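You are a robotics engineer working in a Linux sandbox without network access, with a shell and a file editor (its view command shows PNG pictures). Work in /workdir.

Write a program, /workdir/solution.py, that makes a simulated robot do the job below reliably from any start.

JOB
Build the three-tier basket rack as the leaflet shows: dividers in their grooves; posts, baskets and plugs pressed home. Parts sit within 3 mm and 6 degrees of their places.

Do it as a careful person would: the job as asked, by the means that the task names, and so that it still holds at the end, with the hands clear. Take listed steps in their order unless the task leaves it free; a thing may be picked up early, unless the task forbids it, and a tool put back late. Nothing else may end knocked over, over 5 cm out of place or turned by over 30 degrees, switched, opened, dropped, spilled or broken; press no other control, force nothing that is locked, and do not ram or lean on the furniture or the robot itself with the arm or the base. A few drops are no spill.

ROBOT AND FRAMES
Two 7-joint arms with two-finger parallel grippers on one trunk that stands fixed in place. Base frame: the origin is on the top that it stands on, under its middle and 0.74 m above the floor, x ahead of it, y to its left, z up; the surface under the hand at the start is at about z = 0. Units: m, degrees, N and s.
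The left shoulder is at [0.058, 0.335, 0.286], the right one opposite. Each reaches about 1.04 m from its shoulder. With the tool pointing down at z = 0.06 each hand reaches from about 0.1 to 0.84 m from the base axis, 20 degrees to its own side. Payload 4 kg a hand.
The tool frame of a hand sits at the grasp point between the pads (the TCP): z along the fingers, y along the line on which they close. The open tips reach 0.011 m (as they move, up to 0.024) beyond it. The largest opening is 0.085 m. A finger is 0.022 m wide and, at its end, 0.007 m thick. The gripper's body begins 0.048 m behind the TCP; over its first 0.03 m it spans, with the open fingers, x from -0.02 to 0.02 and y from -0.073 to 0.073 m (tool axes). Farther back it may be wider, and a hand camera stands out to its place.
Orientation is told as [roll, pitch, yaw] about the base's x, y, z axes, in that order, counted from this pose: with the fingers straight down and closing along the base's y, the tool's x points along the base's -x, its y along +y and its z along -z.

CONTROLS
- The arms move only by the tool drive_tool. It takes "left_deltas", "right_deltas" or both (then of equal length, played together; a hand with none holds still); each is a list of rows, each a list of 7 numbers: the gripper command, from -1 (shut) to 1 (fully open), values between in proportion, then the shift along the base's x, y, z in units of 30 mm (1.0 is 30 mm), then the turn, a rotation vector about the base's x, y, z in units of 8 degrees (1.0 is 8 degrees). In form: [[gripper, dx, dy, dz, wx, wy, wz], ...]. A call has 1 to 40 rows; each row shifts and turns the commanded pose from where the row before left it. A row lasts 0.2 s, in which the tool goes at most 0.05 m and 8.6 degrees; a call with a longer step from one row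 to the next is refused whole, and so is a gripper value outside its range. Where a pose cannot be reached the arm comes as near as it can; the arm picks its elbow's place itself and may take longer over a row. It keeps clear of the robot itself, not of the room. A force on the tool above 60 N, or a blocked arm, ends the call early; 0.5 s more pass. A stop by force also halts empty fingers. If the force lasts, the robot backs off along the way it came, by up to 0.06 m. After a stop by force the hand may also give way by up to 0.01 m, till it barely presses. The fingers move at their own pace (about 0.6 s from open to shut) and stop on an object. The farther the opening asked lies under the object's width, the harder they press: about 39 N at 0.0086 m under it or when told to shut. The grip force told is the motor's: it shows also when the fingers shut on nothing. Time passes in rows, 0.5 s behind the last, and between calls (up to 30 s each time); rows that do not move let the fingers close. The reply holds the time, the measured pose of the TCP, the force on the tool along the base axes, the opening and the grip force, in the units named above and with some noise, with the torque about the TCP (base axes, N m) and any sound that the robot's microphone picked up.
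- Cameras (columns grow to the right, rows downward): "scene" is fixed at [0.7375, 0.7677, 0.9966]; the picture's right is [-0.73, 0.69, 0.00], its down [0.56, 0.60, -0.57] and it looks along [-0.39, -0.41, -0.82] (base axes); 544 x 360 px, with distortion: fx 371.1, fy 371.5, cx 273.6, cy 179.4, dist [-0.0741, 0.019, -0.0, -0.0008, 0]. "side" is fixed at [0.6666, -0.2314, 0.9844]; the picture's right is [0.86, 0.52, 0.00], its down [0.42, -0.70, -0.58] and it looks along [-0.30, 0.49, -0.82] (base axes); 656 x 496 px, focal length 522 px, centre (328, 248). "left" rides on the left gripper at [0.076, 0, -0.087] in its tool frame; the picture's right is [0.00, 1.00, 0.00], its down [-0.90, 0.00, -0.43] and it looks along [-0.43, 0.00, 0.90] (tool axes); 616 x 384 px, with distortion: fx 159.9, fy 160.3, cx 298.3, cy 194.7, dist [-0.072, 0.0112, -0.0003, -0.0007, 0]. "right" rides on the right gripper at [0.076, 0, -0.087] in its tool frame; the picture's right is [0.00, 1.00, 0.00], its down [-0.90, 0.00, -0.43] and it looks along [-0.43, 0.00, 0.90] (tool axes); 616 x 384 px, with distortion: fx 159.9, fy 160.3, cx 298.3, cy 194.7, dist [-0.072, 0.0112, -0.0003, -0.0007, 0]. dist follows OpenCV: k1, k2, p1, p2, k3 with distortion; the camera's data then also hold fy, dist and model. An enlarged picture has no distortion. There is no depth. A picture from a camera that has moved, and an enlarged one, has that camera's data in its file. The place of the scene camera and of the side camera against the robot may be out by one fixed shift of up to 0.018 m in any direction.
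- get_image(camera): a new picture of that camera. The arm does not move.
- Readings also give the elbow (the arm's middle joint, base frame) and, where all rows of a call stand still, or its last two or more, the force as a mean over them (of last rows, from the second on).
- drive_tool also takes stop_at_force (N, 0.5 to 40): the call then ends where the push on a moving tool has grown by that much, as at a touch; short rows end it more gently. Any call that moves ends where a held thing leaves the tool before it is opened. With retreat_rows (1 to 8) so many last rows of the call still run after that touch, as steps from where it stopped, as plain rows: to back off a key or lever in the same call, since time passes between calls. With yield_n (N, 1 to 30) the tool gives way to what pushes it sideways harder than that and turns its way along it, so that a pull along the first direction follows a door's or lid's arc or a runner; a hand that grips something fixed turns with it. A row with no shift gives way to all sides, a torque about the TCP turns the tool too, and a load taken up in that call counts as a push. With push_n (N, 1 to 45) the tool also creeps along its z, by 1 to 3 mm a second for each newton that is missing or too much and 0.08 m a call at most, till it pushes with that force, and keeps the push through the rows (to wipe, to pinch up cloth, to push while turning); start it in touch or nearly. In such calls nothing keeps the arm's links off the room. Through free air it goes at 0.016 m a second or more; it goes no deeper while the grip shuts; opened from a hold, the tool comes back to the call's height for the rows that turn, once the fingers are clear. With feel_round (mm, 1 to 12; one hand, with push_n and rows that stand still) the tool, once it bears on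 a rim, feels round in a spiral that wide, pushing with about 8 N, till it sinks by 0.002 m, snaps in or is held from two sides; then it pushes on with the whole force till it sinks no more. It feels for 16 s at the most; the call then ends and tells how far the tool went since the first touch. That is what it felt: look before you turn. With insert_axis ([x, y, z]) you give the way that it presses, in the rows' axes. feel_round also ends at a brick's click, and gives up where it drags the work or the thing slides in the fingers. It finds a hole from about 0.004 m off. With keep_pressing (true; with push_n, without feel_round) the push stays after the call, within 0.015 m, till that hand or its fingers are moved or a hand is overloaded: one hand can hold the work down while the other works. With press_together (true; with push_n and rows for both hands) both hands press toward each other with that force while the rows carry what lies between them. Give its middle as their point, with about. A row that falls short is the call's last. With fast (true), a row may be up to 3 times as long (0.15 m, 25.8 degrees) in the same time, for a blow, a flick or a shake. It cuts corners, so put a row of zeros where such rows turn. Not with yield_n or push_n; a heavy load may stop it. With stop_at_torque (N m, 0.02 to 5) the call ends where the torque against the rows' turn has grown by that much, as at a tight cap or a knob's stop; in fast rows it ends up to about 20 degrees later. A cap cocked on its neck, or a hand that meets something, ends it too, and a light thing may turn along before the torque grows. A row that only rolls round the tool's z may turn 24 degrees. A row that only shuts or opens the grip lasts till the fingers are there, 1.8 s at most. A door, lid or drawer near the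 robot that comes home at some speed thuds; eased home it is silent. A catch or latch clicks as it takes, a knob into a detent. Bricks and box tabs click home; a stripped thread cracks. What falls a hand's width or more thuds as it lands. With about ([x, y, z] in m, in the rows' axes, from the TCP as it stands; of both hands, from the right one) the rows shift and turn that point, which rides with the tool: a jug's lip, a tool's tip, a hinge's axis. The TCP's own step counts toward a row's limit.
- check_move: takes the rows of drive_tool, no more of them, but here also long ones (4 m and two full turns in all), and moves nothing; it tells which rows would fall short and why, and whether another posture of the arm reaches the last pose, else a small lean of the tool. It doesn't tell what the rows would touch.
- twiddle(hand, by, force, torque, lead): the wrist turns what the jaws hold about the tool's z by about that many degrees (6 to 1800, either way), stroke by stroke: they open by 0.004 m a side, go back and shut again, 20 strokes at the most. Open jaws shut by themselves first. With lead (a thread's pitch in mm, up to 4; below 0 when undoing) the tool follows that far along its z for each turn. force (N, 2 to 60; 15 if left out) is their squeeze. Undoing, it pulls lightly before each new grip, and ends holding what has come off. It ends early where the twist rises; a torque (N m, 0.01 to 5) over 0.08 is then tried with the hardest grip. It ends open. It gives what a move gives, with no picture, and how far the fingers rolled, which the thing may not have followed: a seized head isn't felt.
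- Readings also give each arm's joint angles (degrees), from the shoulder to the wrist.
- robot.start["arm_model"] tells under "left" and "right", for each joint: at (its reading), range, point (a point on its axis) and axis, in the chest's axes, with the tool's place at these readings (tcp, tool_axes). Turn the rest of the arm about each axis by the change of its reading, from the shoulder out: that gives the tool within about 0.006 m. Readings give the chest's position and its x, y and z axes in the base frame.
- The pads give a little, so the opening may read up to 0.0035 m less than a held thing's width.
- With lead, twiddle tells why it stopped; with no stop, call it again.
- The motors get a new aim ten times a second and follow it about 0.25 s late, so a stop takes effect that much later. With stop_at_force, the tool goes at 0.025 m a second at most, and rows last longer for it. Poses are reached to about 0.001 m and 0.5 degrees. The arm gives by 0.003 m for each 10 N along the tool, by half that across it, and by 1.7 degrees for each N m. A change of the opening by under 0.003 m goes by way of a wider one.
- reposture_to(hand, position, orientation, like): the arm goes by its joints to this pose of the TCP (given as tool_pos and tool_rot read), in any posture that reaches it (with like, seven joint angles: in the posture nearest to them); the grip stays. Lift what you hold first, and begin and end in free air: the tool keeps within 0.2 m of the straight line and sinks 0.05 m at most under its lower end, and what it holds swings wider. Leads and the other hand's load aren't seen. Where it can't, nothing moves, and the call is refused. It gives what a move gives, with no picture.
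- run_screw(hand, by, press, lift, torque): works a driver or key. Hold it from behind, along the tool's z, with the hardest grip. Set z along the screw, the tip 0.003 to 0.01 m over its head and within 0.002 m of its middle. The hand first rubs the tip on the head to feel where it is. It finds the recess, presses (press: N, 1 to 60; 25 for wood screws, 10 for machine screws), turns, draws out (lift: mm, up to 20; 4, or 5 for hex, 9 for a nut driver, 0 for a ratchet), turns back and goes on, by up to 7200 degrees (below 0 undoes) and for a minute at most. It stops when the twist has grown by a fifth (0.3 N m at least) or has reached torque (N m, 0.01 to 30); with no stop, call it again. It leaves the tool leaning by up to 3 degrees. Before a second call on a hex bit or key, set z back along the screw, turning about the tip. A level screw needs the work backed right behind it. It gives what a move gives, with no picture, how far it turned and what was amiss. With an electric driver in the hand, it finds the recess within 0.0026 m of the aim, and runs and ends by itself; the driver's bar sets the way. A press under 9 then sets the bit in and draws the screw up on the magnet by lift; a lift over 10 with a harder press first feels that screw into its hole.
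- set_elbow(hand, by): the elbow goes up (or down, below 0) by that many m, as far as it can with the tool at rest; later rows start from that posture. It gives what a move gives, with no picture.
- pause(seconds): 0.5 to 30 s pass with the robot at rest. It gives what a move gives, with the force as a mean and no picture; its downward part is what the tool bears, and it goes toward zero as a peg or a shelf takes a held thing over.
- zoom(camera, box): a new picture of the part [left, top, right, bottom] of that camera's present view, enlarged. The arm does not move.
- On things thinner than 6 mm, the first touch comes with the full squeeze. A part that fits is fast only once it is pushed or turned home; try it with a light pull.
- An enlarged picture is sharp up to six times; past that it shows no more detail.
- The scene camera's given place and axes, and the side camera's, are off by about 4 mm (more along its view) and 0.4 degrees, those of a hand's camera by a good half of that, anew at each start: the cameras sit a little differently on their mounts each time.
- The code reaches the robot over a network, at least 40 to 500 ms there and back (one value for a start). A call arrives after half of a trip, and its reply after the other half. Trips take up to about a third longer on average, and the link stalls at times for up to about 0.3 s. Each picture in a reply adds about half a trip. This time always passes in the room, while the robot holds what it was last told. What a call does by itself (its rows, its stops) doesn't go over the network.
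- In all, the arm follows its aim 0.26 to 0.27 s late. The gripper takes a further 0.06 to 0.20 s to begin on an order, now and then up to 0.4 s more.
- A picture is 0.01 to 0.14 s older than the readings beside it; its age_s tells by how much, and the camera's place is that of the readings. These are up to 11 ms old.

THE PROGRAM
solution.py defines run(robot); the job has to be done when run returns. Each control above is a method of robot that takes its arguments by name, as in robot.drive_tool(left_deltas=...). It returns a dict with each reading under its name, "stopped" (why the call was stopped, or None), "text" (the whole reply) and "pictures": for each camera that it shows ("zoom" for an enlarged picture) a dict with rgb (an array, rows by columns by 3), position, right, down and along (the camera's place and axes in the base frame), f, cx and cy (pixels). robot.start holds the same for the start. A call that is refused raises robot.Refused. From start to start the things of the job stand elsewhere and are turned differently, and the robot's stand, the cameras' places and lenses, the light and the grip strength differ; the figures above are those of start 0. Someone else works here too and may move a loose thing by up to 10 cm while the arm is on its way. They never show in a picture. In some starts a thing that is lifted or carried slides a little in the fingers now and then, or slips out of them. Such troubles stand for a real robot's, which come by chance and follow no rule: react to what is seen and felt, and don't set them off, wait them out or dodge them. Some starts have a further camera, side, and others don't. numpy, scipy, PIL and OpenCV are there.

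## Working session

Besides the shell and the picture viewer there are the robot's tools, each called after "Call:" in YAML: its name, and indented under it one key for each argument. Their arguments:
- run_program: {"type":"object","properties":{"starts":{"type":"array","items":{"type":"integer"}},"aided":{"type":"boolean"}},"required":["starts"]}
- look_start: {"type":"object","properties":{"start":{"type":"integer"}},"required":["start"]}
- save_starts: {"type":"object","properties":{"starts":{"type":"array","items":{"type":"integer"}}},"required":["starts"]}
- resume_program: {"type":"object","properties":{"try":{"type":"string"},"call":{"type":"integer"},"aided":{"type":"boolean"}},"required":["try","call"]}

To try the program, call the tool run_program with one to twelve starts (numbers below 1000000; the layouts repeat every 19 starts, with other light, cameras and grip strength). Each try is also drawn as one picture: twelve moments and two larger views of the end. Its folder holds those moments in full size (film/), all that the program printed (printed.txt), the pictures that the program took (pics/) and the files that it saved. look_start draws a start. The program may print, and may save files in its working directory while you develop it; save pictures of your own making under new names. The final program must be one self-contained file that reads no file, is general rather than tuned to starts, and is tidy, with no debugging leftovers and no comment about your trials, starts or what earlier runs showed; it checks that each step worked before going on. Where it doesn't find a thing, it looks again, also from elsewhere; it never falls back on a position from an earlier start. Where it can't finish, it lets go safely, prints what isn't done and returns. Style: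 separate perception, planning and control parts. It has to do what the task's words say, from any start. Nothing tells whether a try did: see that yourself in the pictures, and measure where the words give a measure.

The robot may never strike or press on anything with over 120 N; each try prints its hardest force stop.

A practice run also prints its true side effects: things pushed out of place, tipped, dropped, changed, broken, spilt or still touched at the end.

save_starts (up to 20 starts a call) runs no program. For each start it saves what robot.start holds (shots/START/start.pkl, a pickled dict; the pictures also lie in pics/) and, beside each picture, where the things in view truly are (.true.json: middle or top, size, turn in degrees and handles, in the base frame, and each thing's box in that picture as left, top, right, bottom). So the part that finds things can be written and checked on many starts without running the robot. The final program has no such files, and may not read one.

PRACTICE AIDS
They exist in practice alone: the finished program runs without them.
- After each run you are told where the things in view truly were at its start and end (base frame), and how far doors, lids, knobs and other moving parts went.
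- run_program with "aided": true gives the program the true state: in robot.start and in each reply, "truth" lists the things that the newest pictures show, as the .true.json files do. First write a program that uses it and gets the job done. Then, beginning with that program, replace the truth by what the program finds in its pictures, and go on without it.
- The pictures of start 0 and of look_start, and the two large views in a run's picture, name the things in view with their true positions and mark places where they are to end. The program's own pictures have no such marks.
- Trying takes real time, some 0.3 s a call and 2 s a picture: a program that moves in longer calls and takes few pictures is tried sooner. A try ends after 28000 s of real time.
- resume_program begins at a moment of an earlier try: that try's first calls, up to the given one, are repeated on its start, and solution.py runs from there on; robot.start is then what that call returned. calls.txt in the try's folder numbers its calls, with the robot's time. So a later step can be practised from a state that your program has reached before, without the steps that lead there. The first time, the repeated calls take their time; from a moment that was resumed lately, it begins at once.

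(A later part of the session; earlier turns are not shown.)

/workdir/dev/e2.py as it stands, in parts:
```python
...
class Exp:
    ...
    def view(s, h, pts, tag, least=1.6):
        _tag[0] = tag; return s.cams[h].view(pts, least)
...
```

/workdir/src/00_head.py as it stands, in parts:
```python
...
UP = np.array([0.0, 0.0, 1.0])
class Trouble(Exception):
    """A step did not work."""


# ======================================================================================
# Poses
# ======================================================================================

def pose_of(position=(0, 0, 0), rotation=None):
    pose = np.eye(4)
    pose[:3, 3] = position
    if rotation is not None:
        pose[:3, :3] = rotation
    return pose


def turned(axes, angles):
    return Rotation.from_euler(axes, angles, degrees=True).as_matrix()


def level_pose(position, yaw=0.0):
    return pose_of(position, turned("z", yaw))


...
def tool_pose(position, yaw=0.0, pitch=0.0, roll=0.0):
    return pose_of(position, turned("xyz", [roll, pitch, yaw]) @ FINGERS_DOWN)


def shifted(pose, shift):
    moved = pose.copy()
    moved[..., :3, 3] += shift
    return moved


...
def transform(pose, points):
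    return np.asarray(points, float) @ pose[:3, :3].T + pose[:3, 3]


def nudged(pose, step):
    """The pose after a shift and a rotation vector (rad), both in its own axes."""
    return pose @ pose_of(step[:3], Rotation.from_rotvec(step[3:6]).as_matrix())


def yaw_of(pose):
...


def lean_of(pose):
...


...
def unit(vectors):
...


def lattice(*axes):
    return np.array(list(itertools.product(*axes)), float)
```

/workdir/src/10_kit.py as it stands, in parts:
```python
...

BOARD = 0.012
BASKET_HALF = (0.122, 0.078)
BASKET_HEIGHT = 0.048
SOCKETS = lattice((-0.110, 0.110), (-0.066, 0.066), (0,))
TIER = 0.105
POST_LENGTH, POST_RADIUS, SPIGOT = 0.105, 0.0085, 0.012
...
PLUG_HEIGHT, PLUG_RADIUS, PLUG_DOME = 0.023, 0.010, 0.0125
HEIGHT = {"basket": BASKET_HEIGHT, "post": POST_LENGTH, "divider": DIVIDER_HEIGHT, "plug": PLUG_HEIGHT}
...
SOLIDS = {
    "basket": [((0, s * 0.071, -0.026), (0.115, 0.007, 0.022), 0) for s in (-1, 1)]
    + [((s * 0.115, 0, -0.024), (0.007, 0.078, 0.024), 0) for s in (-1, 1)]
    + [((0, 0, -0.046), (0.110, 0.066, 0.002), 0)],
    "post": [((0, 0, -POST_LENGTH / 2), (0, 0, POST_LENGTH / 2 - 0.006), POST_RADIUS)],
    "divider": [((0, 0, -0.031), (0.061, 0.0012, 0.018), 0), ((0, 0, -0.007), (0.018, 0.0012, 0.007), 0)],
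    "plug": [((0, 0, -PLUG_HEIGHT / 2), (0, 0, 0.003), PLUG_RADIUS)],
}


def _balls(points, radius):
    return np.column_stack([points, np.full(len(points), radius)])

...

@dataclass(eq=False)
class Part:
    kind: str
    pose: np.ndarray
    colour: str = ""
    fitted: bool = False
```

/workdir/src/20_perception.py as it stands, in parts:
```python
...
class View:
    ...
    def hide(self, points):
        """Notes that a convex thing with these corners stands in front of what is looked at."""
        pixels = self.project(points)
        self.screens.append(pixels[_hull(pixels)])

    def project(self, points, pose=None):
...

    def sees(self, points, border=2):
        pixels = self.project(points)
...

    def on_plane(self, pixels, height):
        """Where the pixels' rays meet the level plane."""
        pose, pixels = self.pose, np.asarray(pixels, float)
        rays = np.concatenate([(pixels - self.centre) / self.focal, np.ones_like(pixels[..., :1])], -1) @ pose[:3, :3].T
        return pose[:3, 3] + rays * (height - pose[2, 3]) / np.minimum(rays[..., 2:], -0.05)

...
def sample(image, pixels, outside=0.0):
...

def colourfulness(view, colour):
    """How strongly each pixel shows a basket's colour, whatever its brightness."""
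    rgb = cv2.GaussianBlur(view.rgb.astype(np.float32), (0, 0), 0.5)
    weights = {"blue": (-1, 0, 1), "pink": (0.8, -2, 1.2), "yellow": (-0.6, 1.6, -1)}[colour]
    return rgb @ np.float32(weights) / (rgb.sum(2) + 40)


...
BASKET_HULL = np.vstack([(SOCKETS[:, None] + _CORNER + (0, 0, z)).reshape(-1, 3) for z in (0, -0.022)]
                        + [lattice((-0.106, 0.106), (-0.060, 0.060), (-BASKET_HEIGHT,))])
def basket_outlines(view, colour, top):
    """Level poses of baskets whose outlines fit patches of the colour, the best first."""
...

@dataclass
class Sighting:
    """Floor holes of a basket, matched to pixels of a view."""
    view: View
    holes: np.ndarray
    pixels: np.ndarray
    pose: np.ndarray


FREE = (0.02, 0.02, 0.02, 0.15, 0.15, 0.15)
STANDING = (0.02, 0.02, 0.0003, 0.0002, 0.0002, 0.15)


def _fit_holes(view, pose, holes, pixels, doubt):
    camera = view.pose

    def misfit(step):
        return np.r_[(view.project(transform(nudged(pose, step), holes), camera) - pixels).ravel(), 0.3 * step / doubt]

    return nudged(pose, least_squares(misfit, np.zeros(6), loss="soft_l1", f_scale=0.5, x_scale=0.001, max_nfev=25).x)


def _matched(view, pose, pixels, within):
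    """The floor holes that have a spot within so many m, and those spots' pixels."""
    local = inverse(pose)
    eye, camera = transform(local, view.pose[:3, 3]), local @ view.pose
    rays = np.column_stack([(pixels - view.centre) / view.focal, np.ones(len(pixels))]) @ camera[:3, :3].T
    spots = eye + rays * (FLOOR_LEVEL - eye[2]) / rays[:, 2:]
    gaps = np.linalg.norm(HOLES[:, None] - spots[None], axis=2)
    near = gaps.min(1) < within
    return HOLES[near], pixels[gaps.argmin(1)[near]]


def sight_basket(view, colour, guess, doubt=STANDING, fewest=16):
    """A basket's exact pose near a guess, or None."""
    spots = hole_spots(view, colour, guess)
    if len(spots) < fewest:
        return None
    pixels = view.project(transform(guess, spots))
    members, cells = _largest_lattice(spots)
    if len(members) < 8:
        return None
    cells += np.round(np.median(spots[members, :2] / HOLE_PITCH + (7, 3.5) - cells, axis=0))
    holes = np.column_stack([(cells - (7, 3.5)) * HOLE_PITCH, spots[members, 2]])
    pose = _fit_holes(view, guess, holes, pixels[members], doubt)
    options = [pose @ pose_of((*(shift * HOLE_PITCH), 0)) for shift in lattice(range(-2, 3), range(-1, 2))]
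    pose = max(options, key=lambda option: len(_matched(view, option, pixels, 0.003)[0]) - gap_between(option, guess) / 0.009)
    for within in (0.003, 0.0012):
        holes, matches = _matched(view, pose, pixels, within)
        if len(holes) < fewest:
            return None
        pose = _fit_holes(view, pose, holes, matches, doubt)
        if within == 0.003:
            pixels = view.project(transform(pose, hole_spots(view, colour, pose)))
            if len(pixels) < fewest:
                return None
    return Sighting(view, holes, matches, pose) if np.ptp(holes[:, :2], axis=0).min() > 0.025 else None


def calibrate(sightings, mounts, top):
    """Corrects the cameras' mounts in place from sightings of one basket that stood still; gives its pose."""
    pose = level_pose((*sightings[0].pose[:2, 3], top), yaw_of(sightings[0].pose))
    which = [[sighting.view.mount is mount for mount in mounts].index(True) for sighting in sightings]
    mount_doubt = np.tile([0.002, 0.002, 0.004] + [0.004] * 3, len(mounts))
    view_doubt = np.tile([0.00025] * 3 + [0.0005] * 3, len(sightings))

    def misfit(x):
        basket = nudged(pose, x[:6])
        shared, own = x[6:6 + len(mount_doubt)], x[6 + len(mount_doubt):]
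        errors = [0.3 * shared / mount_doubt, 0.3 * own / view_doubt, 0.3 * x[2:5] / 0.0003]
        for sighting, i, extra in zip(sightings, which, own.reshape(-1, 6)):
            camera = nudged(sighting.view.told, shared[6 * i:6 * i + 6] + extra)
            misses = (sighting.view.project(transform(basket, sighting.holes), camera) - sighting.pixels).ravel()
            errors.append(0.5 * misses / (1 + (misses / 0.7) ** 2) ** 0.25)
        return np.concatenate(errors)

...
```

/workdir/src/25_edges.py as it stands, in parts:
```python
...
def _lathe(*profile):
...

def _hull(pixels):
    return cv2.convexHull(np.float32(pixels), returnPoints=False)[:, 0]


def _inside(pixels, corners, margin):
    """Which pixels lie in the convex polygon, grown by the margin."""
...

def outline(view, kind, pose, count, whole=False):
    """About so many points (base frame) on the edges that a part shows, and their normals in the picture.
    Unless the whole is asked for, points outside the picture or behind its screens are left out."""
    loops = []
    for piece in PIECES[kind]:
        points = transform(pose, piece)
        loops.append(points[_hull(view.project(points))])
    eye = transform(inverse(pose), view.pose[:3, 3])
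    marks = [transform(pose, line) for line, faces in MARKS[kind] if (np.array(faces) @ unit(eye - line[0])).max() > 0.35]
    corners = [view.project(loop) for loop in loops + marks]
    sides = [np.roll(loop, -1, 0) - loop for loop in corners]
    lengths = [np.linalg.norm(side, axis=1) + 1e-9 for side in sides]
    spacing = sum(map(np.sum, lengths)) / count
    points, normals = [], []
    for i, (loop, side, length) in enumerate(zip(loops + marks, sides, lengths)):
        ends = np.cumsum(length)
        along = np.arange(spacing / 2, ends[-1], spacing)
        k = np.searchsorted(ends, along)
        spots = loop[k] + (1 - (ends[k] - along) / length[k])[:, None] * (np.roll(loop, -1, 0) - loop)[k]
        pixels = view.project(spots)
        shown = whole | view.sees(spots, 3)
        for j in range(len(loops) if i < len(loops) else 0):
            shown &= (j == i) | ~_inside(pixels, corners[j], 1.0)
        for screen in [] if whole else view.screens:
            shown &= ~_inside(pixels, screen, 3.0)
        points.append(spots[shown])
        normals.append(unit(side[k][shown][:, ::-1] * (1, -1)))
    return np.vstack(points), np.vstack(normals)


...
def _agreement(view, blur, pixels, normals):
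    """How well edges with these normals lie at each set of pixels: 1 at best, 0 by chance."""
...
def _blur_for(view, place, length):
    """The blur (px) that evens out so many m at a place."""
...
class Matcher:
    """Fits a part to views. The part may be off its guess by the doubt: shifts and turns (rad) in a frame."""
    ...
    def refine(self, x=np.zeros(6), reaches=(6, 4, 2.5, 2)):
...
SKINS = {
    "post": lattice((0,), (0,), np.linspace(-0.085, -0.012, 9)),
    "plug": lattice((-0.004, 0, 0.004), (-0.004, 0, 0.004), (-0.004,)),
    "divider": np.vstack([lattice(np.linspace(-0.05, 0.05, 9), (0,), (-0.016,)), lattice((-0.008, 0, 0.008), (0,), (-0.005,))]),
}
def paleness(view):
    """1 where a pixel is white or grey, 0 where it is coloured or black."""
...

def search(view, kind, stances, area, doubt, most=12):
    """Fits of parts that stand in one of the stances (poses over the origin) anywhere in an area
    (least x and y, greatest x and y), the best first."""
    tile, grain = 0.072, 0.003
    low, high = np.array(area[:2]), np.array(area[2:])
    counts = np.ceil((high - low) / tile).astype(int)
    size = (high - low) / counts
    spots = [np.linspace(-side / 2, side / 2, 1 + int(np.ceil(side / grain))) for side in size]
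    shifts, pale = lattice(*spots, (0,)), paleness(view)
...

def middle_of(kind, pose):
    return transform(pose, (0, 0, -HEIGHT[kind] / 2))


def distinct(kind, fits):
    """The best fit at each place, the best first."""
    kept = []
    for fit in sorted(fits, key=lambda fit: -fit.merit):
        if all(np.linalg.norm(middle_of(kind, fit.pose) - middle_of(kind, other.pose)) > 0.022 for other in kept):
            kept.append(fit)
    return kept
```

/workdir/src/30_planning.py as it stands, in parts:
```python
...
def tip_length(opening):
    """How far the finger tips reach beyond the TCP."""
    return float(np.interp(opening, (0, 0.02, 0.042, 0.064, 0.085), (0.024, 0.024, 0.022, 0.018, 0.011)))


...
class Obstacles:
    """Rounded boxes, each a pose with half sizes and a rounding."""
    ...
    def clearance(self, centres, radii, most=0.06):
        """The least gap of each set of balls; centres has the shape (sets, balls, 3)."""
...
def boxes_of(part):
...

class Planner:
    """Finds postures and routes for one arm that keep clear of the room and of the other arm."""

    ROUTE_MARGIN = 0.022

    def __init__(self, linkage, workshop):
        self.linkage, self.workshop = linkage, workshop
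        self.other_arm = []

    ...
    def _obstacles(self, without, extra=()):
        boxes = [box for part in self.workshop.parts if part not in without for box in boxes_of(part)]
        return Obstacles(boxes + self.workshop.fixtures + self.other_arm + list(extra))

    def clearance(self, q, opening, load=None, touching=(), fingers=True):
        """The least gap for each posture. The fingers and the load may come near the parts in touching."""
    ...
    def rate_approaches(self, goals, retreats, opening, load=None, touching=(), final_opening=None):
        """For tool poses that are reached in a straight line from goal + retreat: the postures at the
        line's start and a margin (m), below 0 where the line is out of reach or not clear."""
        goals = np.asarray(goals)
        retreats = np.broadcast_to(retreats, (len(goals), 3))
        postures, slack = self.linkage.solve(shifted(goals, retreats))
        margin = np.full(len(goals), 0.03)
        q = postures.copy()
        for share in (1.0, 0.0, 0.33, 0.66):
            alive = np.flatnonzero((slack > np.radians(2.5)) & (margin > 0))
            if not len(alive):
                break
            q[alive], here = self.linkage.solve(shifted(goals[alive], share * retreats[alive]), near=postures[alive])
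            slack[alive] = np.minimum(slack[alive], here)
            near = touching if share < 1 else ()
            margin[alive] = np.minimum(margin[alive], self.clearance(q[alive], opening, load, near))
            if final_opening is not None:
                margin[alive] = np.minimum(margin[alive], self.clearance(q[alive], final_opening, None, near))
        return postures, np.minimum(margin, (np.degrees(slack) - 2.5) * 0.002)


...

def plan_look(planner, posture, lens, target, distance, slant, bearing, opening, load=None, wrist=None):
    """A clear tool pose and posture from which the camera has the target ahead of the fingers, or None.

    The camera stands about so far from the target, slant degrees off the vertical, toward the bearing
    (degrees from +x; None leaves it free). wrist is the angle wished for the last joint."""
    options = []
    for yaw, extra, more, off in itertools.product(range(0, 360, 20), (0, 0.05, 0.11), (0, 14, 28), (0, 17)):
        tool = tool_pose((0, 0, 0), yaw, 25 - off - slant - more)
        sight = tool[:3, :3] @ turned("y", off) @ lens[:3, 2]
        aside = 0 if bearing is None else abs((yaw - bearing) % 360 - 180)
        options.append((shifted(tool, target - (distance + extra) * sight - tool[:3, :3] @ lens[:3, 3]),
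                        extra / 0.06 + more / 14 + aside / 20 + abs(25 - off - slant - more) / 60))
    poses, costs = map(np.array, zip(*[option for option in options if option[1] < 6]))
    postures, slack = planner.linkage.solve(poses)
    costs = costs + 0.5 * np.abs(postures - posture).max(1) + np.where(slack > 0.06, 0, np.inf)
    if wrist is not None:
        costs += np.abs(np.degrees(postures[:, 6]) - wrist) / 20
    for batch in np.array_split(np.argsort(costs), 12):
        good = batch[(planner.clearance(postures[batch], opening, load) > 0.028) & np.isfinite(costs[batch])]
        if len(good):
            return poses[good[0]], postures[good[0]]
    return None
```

View /workdir/tmp/m.png

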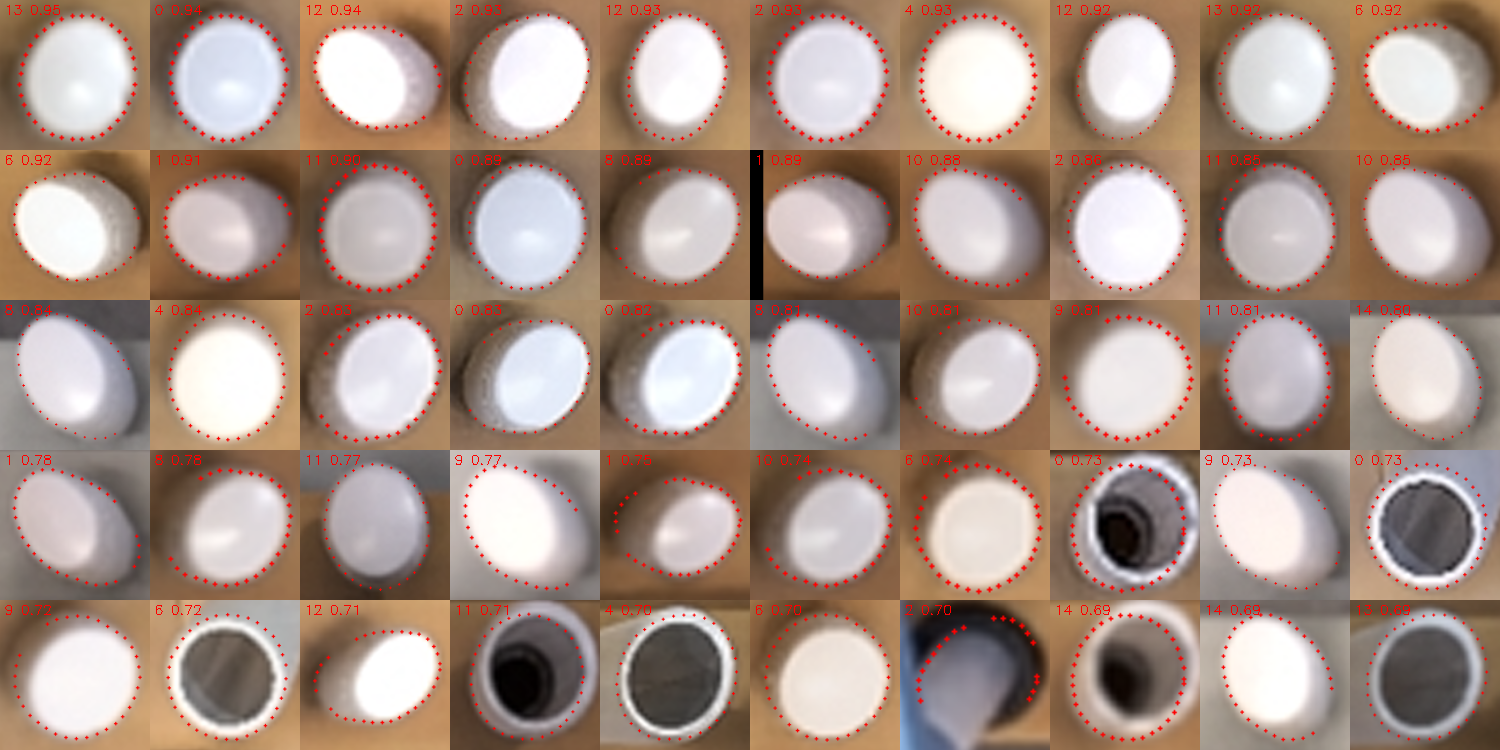

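```bash
cd /workdir && python - <<'E'
import re
def sub(path, old, new, count=1):
    s=open(path).read(); assert old in s, (path, old[:60]); open(path,'w').write(s.replace(old,new,count))
def cut(path, a, b, new):
    s=open(path).read(); i=s.index(a); j=s.index(b,i) if b else len(s); open(path,'w').write(s[:i]+new+s[j:])

# ---------------- head
sub('src/00_head.py','''    """A step did not work."""
''','''    """A step did not work."""


class Slipped(Trouble):
    """A held part left the fingers."""
''')
sub('src/00_head.py','''def lattice(*axes):
    return np.array(list(itertools.product(*axes)), float)
''','''def lattice(*axes):
    return np.array(list(itertools.product(*axes)), float)


def box_corners(middle, half):
    return np.asarray(middle, float) + lattice((-1, 1), (-1, 1), (-1, 1)) * half
''')

# ---------------- kit
sub('src/10_kit.py','''BOARD = 0.012
''','''TABLE, BOARD = 0.0, 0.012
BLUE_TOP = BOARD + 0.060
''')
sub('src/10_kit.py','''    "plug": [((0, 0, -PLUG_HEIGHT / 2), (0, 0, 0.003), PLUG_RADIUS)],
}''','''    "plug": [((0, 0, -PLUG_HEIGHT / 2), (0, 0, 0.003), PLUG_RADIUS)],
    "leg": [((0, 0, -0.030), (0, 0, 0.020), 0.009), ((0, 0, -0.056), (0.008, 0.008, 0), 0.006)],
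    "post holder": [((0, 0, -0.101), (0.014, 0.014, 0.006), 0.001)],
    "divider holder": [((0, 0, -0.040), (0.027, 0.008, 0.009), 0)],
    "ground": [((0, 0, -0.05), (1.5, 1.5, 0.05), 0)],
}''')
cut('src/10_kit.py','@dataclass(eq=False)\nclass Part',None,'''@dataclass(eq=False)
class Part:
    kind: str
    pose: np.ndarray
    colour: str = ""
    fitted: bool = False

    @property
    def name(self):
        return f"{self.colour} {self.kind}".strip()

    @property
    def fallen(self):
        return lean_of(self.pose) > 35


def middle_of(kind, pose):
    return transform(pose, (0, 0, -HEIGHT[kind] / 2))


def corners_of(kind, pose, margin=0.0):
    """The corners of the boxes that hold a part."""
    return transform(pose, np.vstack([box_corners(middle, np.add(half, rounding + margin)) for middle, half, rounding in SOLIDS[kind]]))


def laid(kind, yaw, surface):
    """The pose of a part that lies over the origin: a divider on its face, another with its x down."""
    rotation = turned("z", yaw) @ turned("x" if kind == "divider" else "y", 90)
    rise = {"post": POST_RADIUS, "plug": PLUG_RADIUS, "divider": 0.0012}[kind]
    return pose_of((surface + rise) * UP + rotation[:, 2] * HEIGHT[kind] / 2, rotation)


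def standing(kind, surface):
    """The poses, over the origin, in which a part may stand on a surface or in its holder."""
    top = surface + HEIGHT[kind] + (0.0025 if kind == "post" else 0)
    return [level_pose(top * UP, yaw) for yaw in np.arange(0, 180, 7.5 if kind == "divider" else 180)]


def lying(kind, surface):
    """The poses, over the origin, in which a part may lie after a fall."""
    poses = [laid(kind, yaw, surface) for yaw in np.arange(0, 360, 20 if kind == "plug" else 7.5)]
    return poses + ([pose_of(surface * UP, turned("y", 180))] if kind == "plug" else [])


@dataclass(eq=False)
class Slot:
    """A part's place in the frame of the basket that bears it."""
    kind: str
    base: str
    pose: np.ndarray
    colour: str = ""
    part: Part = None

    @property
    def name(self):
        return f"{self.colour} {self.kind} on the {self.base} basket".strip()


def leaflet():
    """The leaflet's steps after the first, which stands built; the slots of a step have no order."""
    def dividers(base, *places):
        return [Slot("divider", base, level_pose((x, 0, 0.004), 90)) for x in places]

    def corners(kind, base, rise):
        return [Slot(kind, base, pose_of(socket + rise * UP)) for socket in SOCKETS]

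    def basket(colour, base):
        return [Slot("basket", base, pose_of(TIER * UP), colour)]

    return [dividers("blue", -0.040, 0.040), corners("post", "blue", POST_LENGTH - SPIGOT), basket("pink", "blue"),
            dividers("pink", 0), corners("post", "pink", POST_LENGTH - SPIGOT), basket("yellow", "pink"),
            dividers("yellow", 0), corners("plug", "yellow", PLUG_DOME)]


''')

# ---------------- basket perception
p='src/20_perception.py'
cut(p,'FREE = (0.02','def _matched','''FREE = (0.02, 0.02, 0.02, 0.15, 0.15, 0.15)
STANDING = (0.02, 0.02, 0.00002, 0.0002, 0.0002, 0.15)


def _softened(misses, scale):
    return misses / (1 + (misses / scale) ** 2) ** 0.25


def _fit_holes(view, pose, holes, pixels, doubt):
    def misfit(step):
        return np.r_[_softened((view.project(transform(nudged(pose, step), holes)) - pixels).ravel(), 0.5), 0.3 * step / doubt]

    return nudged(pose, least_squares(misfit, np.zeros(6), x_scale=0.001, max_nfev=25).x)


''')
sub(p,"errors.append(0.5 * misses / (1 + (misses / 0.7) ** 2) ** 0.25)","errors.append(0.5 * _softened(misses, 0.7))")
sub(p,'''    return Sighting(view, holes, matches, pose) if np.ptp(holes[:, :2], axis=0).min() > 0.025 else None
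''','''    return Sighting(view, holes, matches, pose) if np.ptp(holes[:, :2], axis=0).min() > 0.025 else None


def rim_agrees(view, colour, pose):
    """Whether the basket's colour ends at its rim on all sides that are seen: the holes alone repeat."""
    score = colourfulness(view, colour)
    hull = view.project(transform(pose, BASKET_HULL))
    hull, verdicts = hull[_hull(hull)], []
    for axis, side in itertools.product((0, 1), (-1, 1)):
        rim = np.zeros((13, 3))
        rim[:, axis], rim[:, 1 - axis] = side * (BASKET_HALF[axis] - 0.005), np.linspace(-0.9, 0.9, 13) * BASKET_HALF[1 - axis]
        inner, outer = transform(pose, rim), transform(pose, rim + 0.011 * side * np.eye(3)[axis])
        shown = view.shows(inner) & view.shows(outer) & ~_inside(view.project(outer), hull, 1.0)
        if shown.sum() >= 4:
            on, off = (sample(score, view.project(points[shown])[None])[0] for points in (inner, outer))
            verdicts.append(np.mean((on > 0.06) & (off < 0.6 * on)) > 0.45)
    return len(verdicts) >= 2 and all(verdicts)
''')
sub(p,'''    def on_plane(self''','''    def shows(self, points):
        """Which points lie in the picture and behind none of its screens."""
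        shown, pixels = self.sees(points, 3), self.project(points)
        for screen in self.screens:
            shown &= ~_inside(pixels, screen, 3.0)
        return shown

    def on_plane(self''')
sub(p,'''        pixels = self.project(points)
        return ((pixels > border) & (pixels < self.size - 1 - border)).all(-1)
''','''        pixels, ahead = self.project(points), (points - self.pose[:3, 3]) @ self.pose[:3, 2] > 0.01
        return ((pixels > border) & (pixels < self.size - 1 - border)).all(-1) & ahead
''')
e='src/25_edges.py'; s=open(e).read(); i=s.index('def _hull'); j=s.index('def outline'); block=s[i:j]; open(e,'w').write(s[:i]+s[j:])
sub(p,'def colourfulness(view',block+'def colourfulness(view')
cut(e,'        shown = whole | view.sees','        points.append(spots[shown])','''        shown = whole | view.shows(spots)
        for j in range(len(loops) if i < len(loops) else 0):
            shown &= (j == i) | ~_inside(pixels, corners[j], 1.0)
''')
cut(e,'def middle_of','def distinct','')
cut(e,'def search(view','def distinct','''def _looks_right(view, kind, pose, pale):
    """Whether the picture has the part's colour at the pose. A plug's top is also no darker than what is round it."""
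    pixels = view.project(transform(pose, SKINS[kind]))[None]
    if kind == "plug" and lean_of(pose) < 35:
        light = view.rgb.sum(2, dtype=np.float32)
        around = view.project(transform(pose, _lathe((0.017, -0.006))))[None]
        if np.median(sample(light, pixels)) < 0.85 * np.median(sample(light, around)):
            return False
    return sample(pale, pixels).mean() > 0.45


def _peaks(view, kind, stances, area, pale):
    """Poses at which the outline agrees with the picture better than nearby, the best first."""
    tile, grain = 0.072, 0.003
    low, high = np.array(area[:2]), np.array(area[2:])
    counts = np.ceil((high - low) / tile).astype(int)
    size = (high - low) / counts
    spots = [np.linspace(-side / 2, side / 2, 1 + int(np.ceil(side / grain))) for side in size]
    shifts, peaks = lattice(*spots, (0,)), []
    for cell, stance in itertools.product(lattice(*map(range, counts)), stances):
        pose = shifted(stance, (*(low + (cell + 0.5) * size), 0))
        edge_on = kind == "divider" and abs(unit(view.pose[:3, 3] - pose[:3, 3]) @ pose[:3, 1]) < 0.15
        if edge_on or not view.sees(pose[:3, 3] + shifts[::37]).any():
            continue
        likely = np.flatnonzero(sample(pale, view.project(transform(pose, SKINS[kind]) + shifts[:, None])).mean(1) > 0.35)
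        if len(likely):
            points, normals = outline(view, kind, pose, 60, whole=True)
            scores = np.zeros((len(spots[0]), len(spots[1])), np.float32)
            scores.flat[likely] = _agreement(view, _blur_for(view, pose[:3, 3], 0.0016),
                                             view.project(points + shifts[likely, None]), normals)
            tops = np.flatnonzero((scores > 0.22) & (scores == cv2.dilate(scores, np.ones((5, 5), np.uint8))))
            peaks += [(scores.flat[i], shifted(pose, shifts[i])) for i in tops]
    return [pose for _, pose in sorted(peaks, key=lambda peak: -peak[0])]


def doubt_for(kind, pose):
    """How far a loose part may be from where a search puts it: shifts and turns (rad) in the base's axes."""
    if lean_of(pose) > 35:
        return (0.004, 0.004, 0.007, 0.06, 0.06, 0.15 if kind == "plug" else 0.07)
    return (0.003, 0.003, 0.0007, 0, 0, 0.06 * (kind == "divider"))


def search(view, kind, stances, area, hidden_by=(), tries=36):
    """Fits of parts in one of the stances anywhere in an area (least x and y, greatest x and y), the best first.
    Places in line with the parts of hidden_by are left out."""
    pale = paleness(view)
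    covers = [view.project(BASKET_HULL @ part.pose[:3, :3].T + part.pose[:3, 3] if part.kind == "basket"
                           else corners_of(part.kind, part.pose, -0.001)) for part in hidden_by]
    covers = [cover[_hull(cover)] for cover in covers]
    tried, fits = [], []
    for pose in _peaks(view, kind, stances, area, pale):
        middle = middle_of(kind, pose)
        if (sum(np.linalg.norm(middle - other) < 0.022 for other in tried) >= (8 if lean_of(pose) > 35 else 3)
                or any(_inside(view.project(middle[None]), cover, 0.0)[0] for cover in covers)):
            continue
        tried.append(middle)
        fit = Matcher([view], kind, pose, doubt_for(kind, pose)).refine(reaches=(3 * _blur_for(view, middle, 0.0012), 5, 3, 2))
        if view.shows(transform(fit.pose, SKINS[kind])).mean() > 0.6 and _looks_right(view, kind, fit.pose, pale):
            fits.append(fit)
        if len(tried) == tries:
            break
    return distinct(kind, fits)


''')
s=open(e).read(); s=s.replace('BASKET_HULL @ part.pose[:3, :3].T + part.pose[:3, 3] if','transform(part.pose, BASKET_HULL) if'); s=s.rstrip('\n')+'''


def find_basket(view, colour, tops):
    """The sighting of a basket that is in view as a whole, with its top at about one of the heights, or None."""
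    sightings = [sight_basket(view, colour, guess, FREE, 30) for top in tops for guess in basket_outlines(view, colour, top)]
    sightings = [sighting for sighting in sightings if sighting and rim_agrees(view, colour, sighting.pose)]
    return max(sightings, key=lambda sighting: len(sighting.holes), default=None)


def levelled(pose, top=None):
    return level_pose((*pose[:2, 3], pose[2, 3] if top is None else top), yaw_of(pose))


def fit_on_points(pose, local, points):
    """The pose shifted and turned in the level so that its local points come nearest to the points."""
    def misfit(x):
        return (transform(nudged(pose, (x[0], x[1], 0, 0, 0, x[2])), local) - points)[:, :2].ravel() * 1000

    x = least_squares(misfit, np.zeros(3), x_scale=0.001).x
    return nudged(pose, (x[0], x[1], 0, 0, 0, x[2]))


'''; open(e,'w').write(s)

# ---------------- planning
p='src/30_planning.py'
sub(p,"(0.024, 0.024, 0.022, 0.018, 0.011)","(0.0257, 0.0255, 0.0235, 0.0195, 0.0125)")
cut(p,'@dataclass\nclass Load','class Planner','''@dataclass
class Load:
    """A held part, its pose in the tool frame, and the hold that it was taken with."""
    part: Part
    pose: np.ndarray
    hold: "Hold"


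class Workshop:
    """What is known to stand in the room, and the places where parts stood before they were taken."""

    def __init__(self):
        self.ground = Part("ground", pose_of(BOARD * UP), fitted=True)
        self.parts = [self.ground]
        self.fixtures = [(pose_of((0, 0, 0.5)), (0.01, 0.01, 0.5), 0.05)]
        self.vacant = []

    def loose(self, kind, colour=""):
        return [part for part in self.parts if (part.kind, part.colour) == (kind, colour) and not part.fitted]

    def basket(self, colour):
        return next(part for part in self.parts if part.colour == colour)

    def near(self, place, distance):
        """The parts that come within the distance of a place."""
        ball = np.reshape(place, (1, 1, 3))
        return [part for part in self.parts if Obstacles(boxes_of(part)).clearance(ball, np.zeros(1), 0.1)[0] < distance]


''')
sub(p,"        return Obstacles(boxes + self.workshop.fixtures","        return Obstacles(boxes + self.workshop.fixtures")
sub(p,"            near = touching if share < 1 else ()\n","            near = [self.workshop.ground, *touching] if share < 1 else ()\n")
cut(p,'@dataclass\nclass Hold','def plan_look','''@dataclass
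class Hold:
    """A way to hold a part: the tool's pose in the part's frame, and the opening to come with."""
    pose: np.ndarray
    opening: float
    width: float
    cost: float


def by_corner(corner, pitch, width):
    """The tool pose with this pitch at which the fingers' lowest edge lies at the corner."""
    return tool_pose(corner, 0, pitch) @ pose_of((0.011 * np.sign(pitch), 0, -tip_length(width)))


def upright_holds(kind):
    pitches = (0, -10, 10, -18, 18, -25, 25, -32, 32)
    if kind == "post":
        return [Hold(tool_pose((0, 0, -0.021), 0, pitch), 0.031, 0.017, abs(pitch + 6) / 25) for pitch in pitches]
    if kind == "divider":
        return [Hold(tool_pose((0, 0, -0.001), 0, pitch), 0.022, 0.0025, abs(pitch) / 25) for pitch in pitches]
    if kind == "plug":
        return [Hold(by_corner((0.0085 * np.sign(pitch), 0, -0.0108), pitch, 0.020), 0.040, 0.020, abs(pitch) / 12)
                for pitch in pitches[:7]]
    return [Hold(tool_pose((0, 0.0660, -0.010), yaw, pitch), 0.044, 0.0245, abs(pitch) / 12)
            for yaw in (0, 180) for pitch in pitches[:7]]


def fallen_holds(part):
    """Holds with the finger tips down at the surface. Posts and plugs are taken aslant, so that a quarter turn
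    stands them up; a divider is taken across its height, near one end."""
    about = pose_of(rotation=turned("z", 180))
    if part.kind == "divider":
        return [Hold(pose_of((0.042, side * (0.001 - tip_length(0.036)), -0.031), turned("x", -90 * side)), 0.046, 0.036, 0)
                for side in (-1, 1)]
    holds = []
    for slant in (45, 35, 55, 65, 25):
        if part.kind == "post":
            pose = by_corner((-0.0045 * np.cos(np.radians(slant)) + POST_RADIUS - 0.0215 * np.cos(np.radians(slant)) + 0.0025, 0,
                              -0.025 - 0.022 * np.sin(np.radians(slant))), -slant, 0.017)
        holds.append(slant)
    return holds


''')
E
grep -n "def fallen_holds" src/30_planning.py
```

```text
318:def fallen_holds(part):
```

```bash
cd /workdir && ls -la . src dev && wc -l src/*
```

```text
.:
total 96
drwxr-xr-x  9 agent agent  4096 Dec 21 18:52 .
drwxr-xr-x 22 root  root   4096 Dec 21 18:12 ..
drwxr-xr-x  2 agent agent  4096 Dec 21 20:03 dev
drwxr-xr-x  2 agent agent  4096 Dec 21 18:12 pics
drwxr-xr-x 38 agent agent  4096 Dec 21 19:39 runs
drwxr-xr-x 22 agent agent  4096 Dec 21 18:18 shots
-rw-r--r--  1 agent agent 55655 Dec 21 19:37 solution.py
drwxr-xr-x  2 agent agent  4096 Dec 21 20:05 src
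drwxr-xr-x  3 agent agent  4096 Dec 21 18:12 start0
drwxr-xr-x  3 agent agent  4096 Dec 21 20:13 tmp

dev:
total 100
drwxr-xr-x 2 agent agent  4096 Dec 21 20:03 .
drwxr-xr-x 9 agent agent  4096 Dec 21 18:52 ..
-rwxr-xr-x 1 agent agent   307 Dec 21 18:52 build
-rw-r--r-- 1 agent agent  3079 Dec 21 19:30 debug.py
-rw-r--r-- 1 agent agent  7999 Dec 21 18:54 e1.py
-rw-r--r-- 1 agent agent 10897 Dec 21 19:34 e2.py
-rw-r--r-- 1 agent agent  1946 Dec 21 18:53 fake.py
-rw-r--r-- 1 agent agent   661 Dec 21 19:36 fake2.py
-rw-r--r-- 1 agent agent  2508 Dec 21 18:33 geo1.py
-rw-r--r-- 1 agent agent  1877 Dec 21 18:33 geo2.py
-rw-r--r-- 1 agent agent  2234 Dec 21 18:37 geo3.py
-rw-r--r-- 1 agent agent   920 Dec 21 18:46 geo4.py
-rw-r--r-- 1 agent agent   638 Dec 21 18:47 geo5.py
-rw-r--r-- 1 agent agent  2281 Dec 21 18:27 kin.py
-rw-r--r-- 1 agent agent  1576 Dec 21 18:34 kin_only.py
-rwxr-xr-x 1 agent agent   326 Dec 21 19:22 lg
-rwxr-xr-x 1 agent agent   692 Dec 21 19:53 lg2
-rw-r--r-- 1 agent agent  4007 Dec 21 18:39 lib0.py
-rwxr-xr-x 1 agent agent   294 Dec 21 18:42 mm
-rw-r--r-- 1 agent agent  2644 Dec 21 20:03 off.py
-rw-r--r-- 1 agent agent  1625 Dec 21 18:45 s1.py
-rwxr-xr-x 1 agent agent   380 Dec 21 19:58 tags

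src:
total 80
drwxr-xr-x 2 agent agent  4096 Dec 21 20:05 .
drwxr-xr-x 9 agent agent  4096 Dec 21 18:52 ..
-rw-r--r-- 1 agent agent  2504 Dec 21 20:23 00_head.py
-rw-r--r-- 1 agent agent  4902 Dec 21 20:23 10_kit.py
-rw-r--r-- 1 agent agent 13050 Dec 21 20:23 20_perception.py
-rw-r--r-- 1 agent agent 14066 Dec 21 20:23 25_edges.py
-rw-r--r-- 1 agent agent 18706 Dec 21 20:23 30_planning.py
-rw-r--r-- 1 agent agent  7609 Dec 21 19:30 40_control.py
  101 src/00_head.py
  120 src/10_kit.py
  264 src/20_perception.py
  273 src/25_edges.py
  357 src/30_planning.py
  173 src/40_control.py
 1288 total
```

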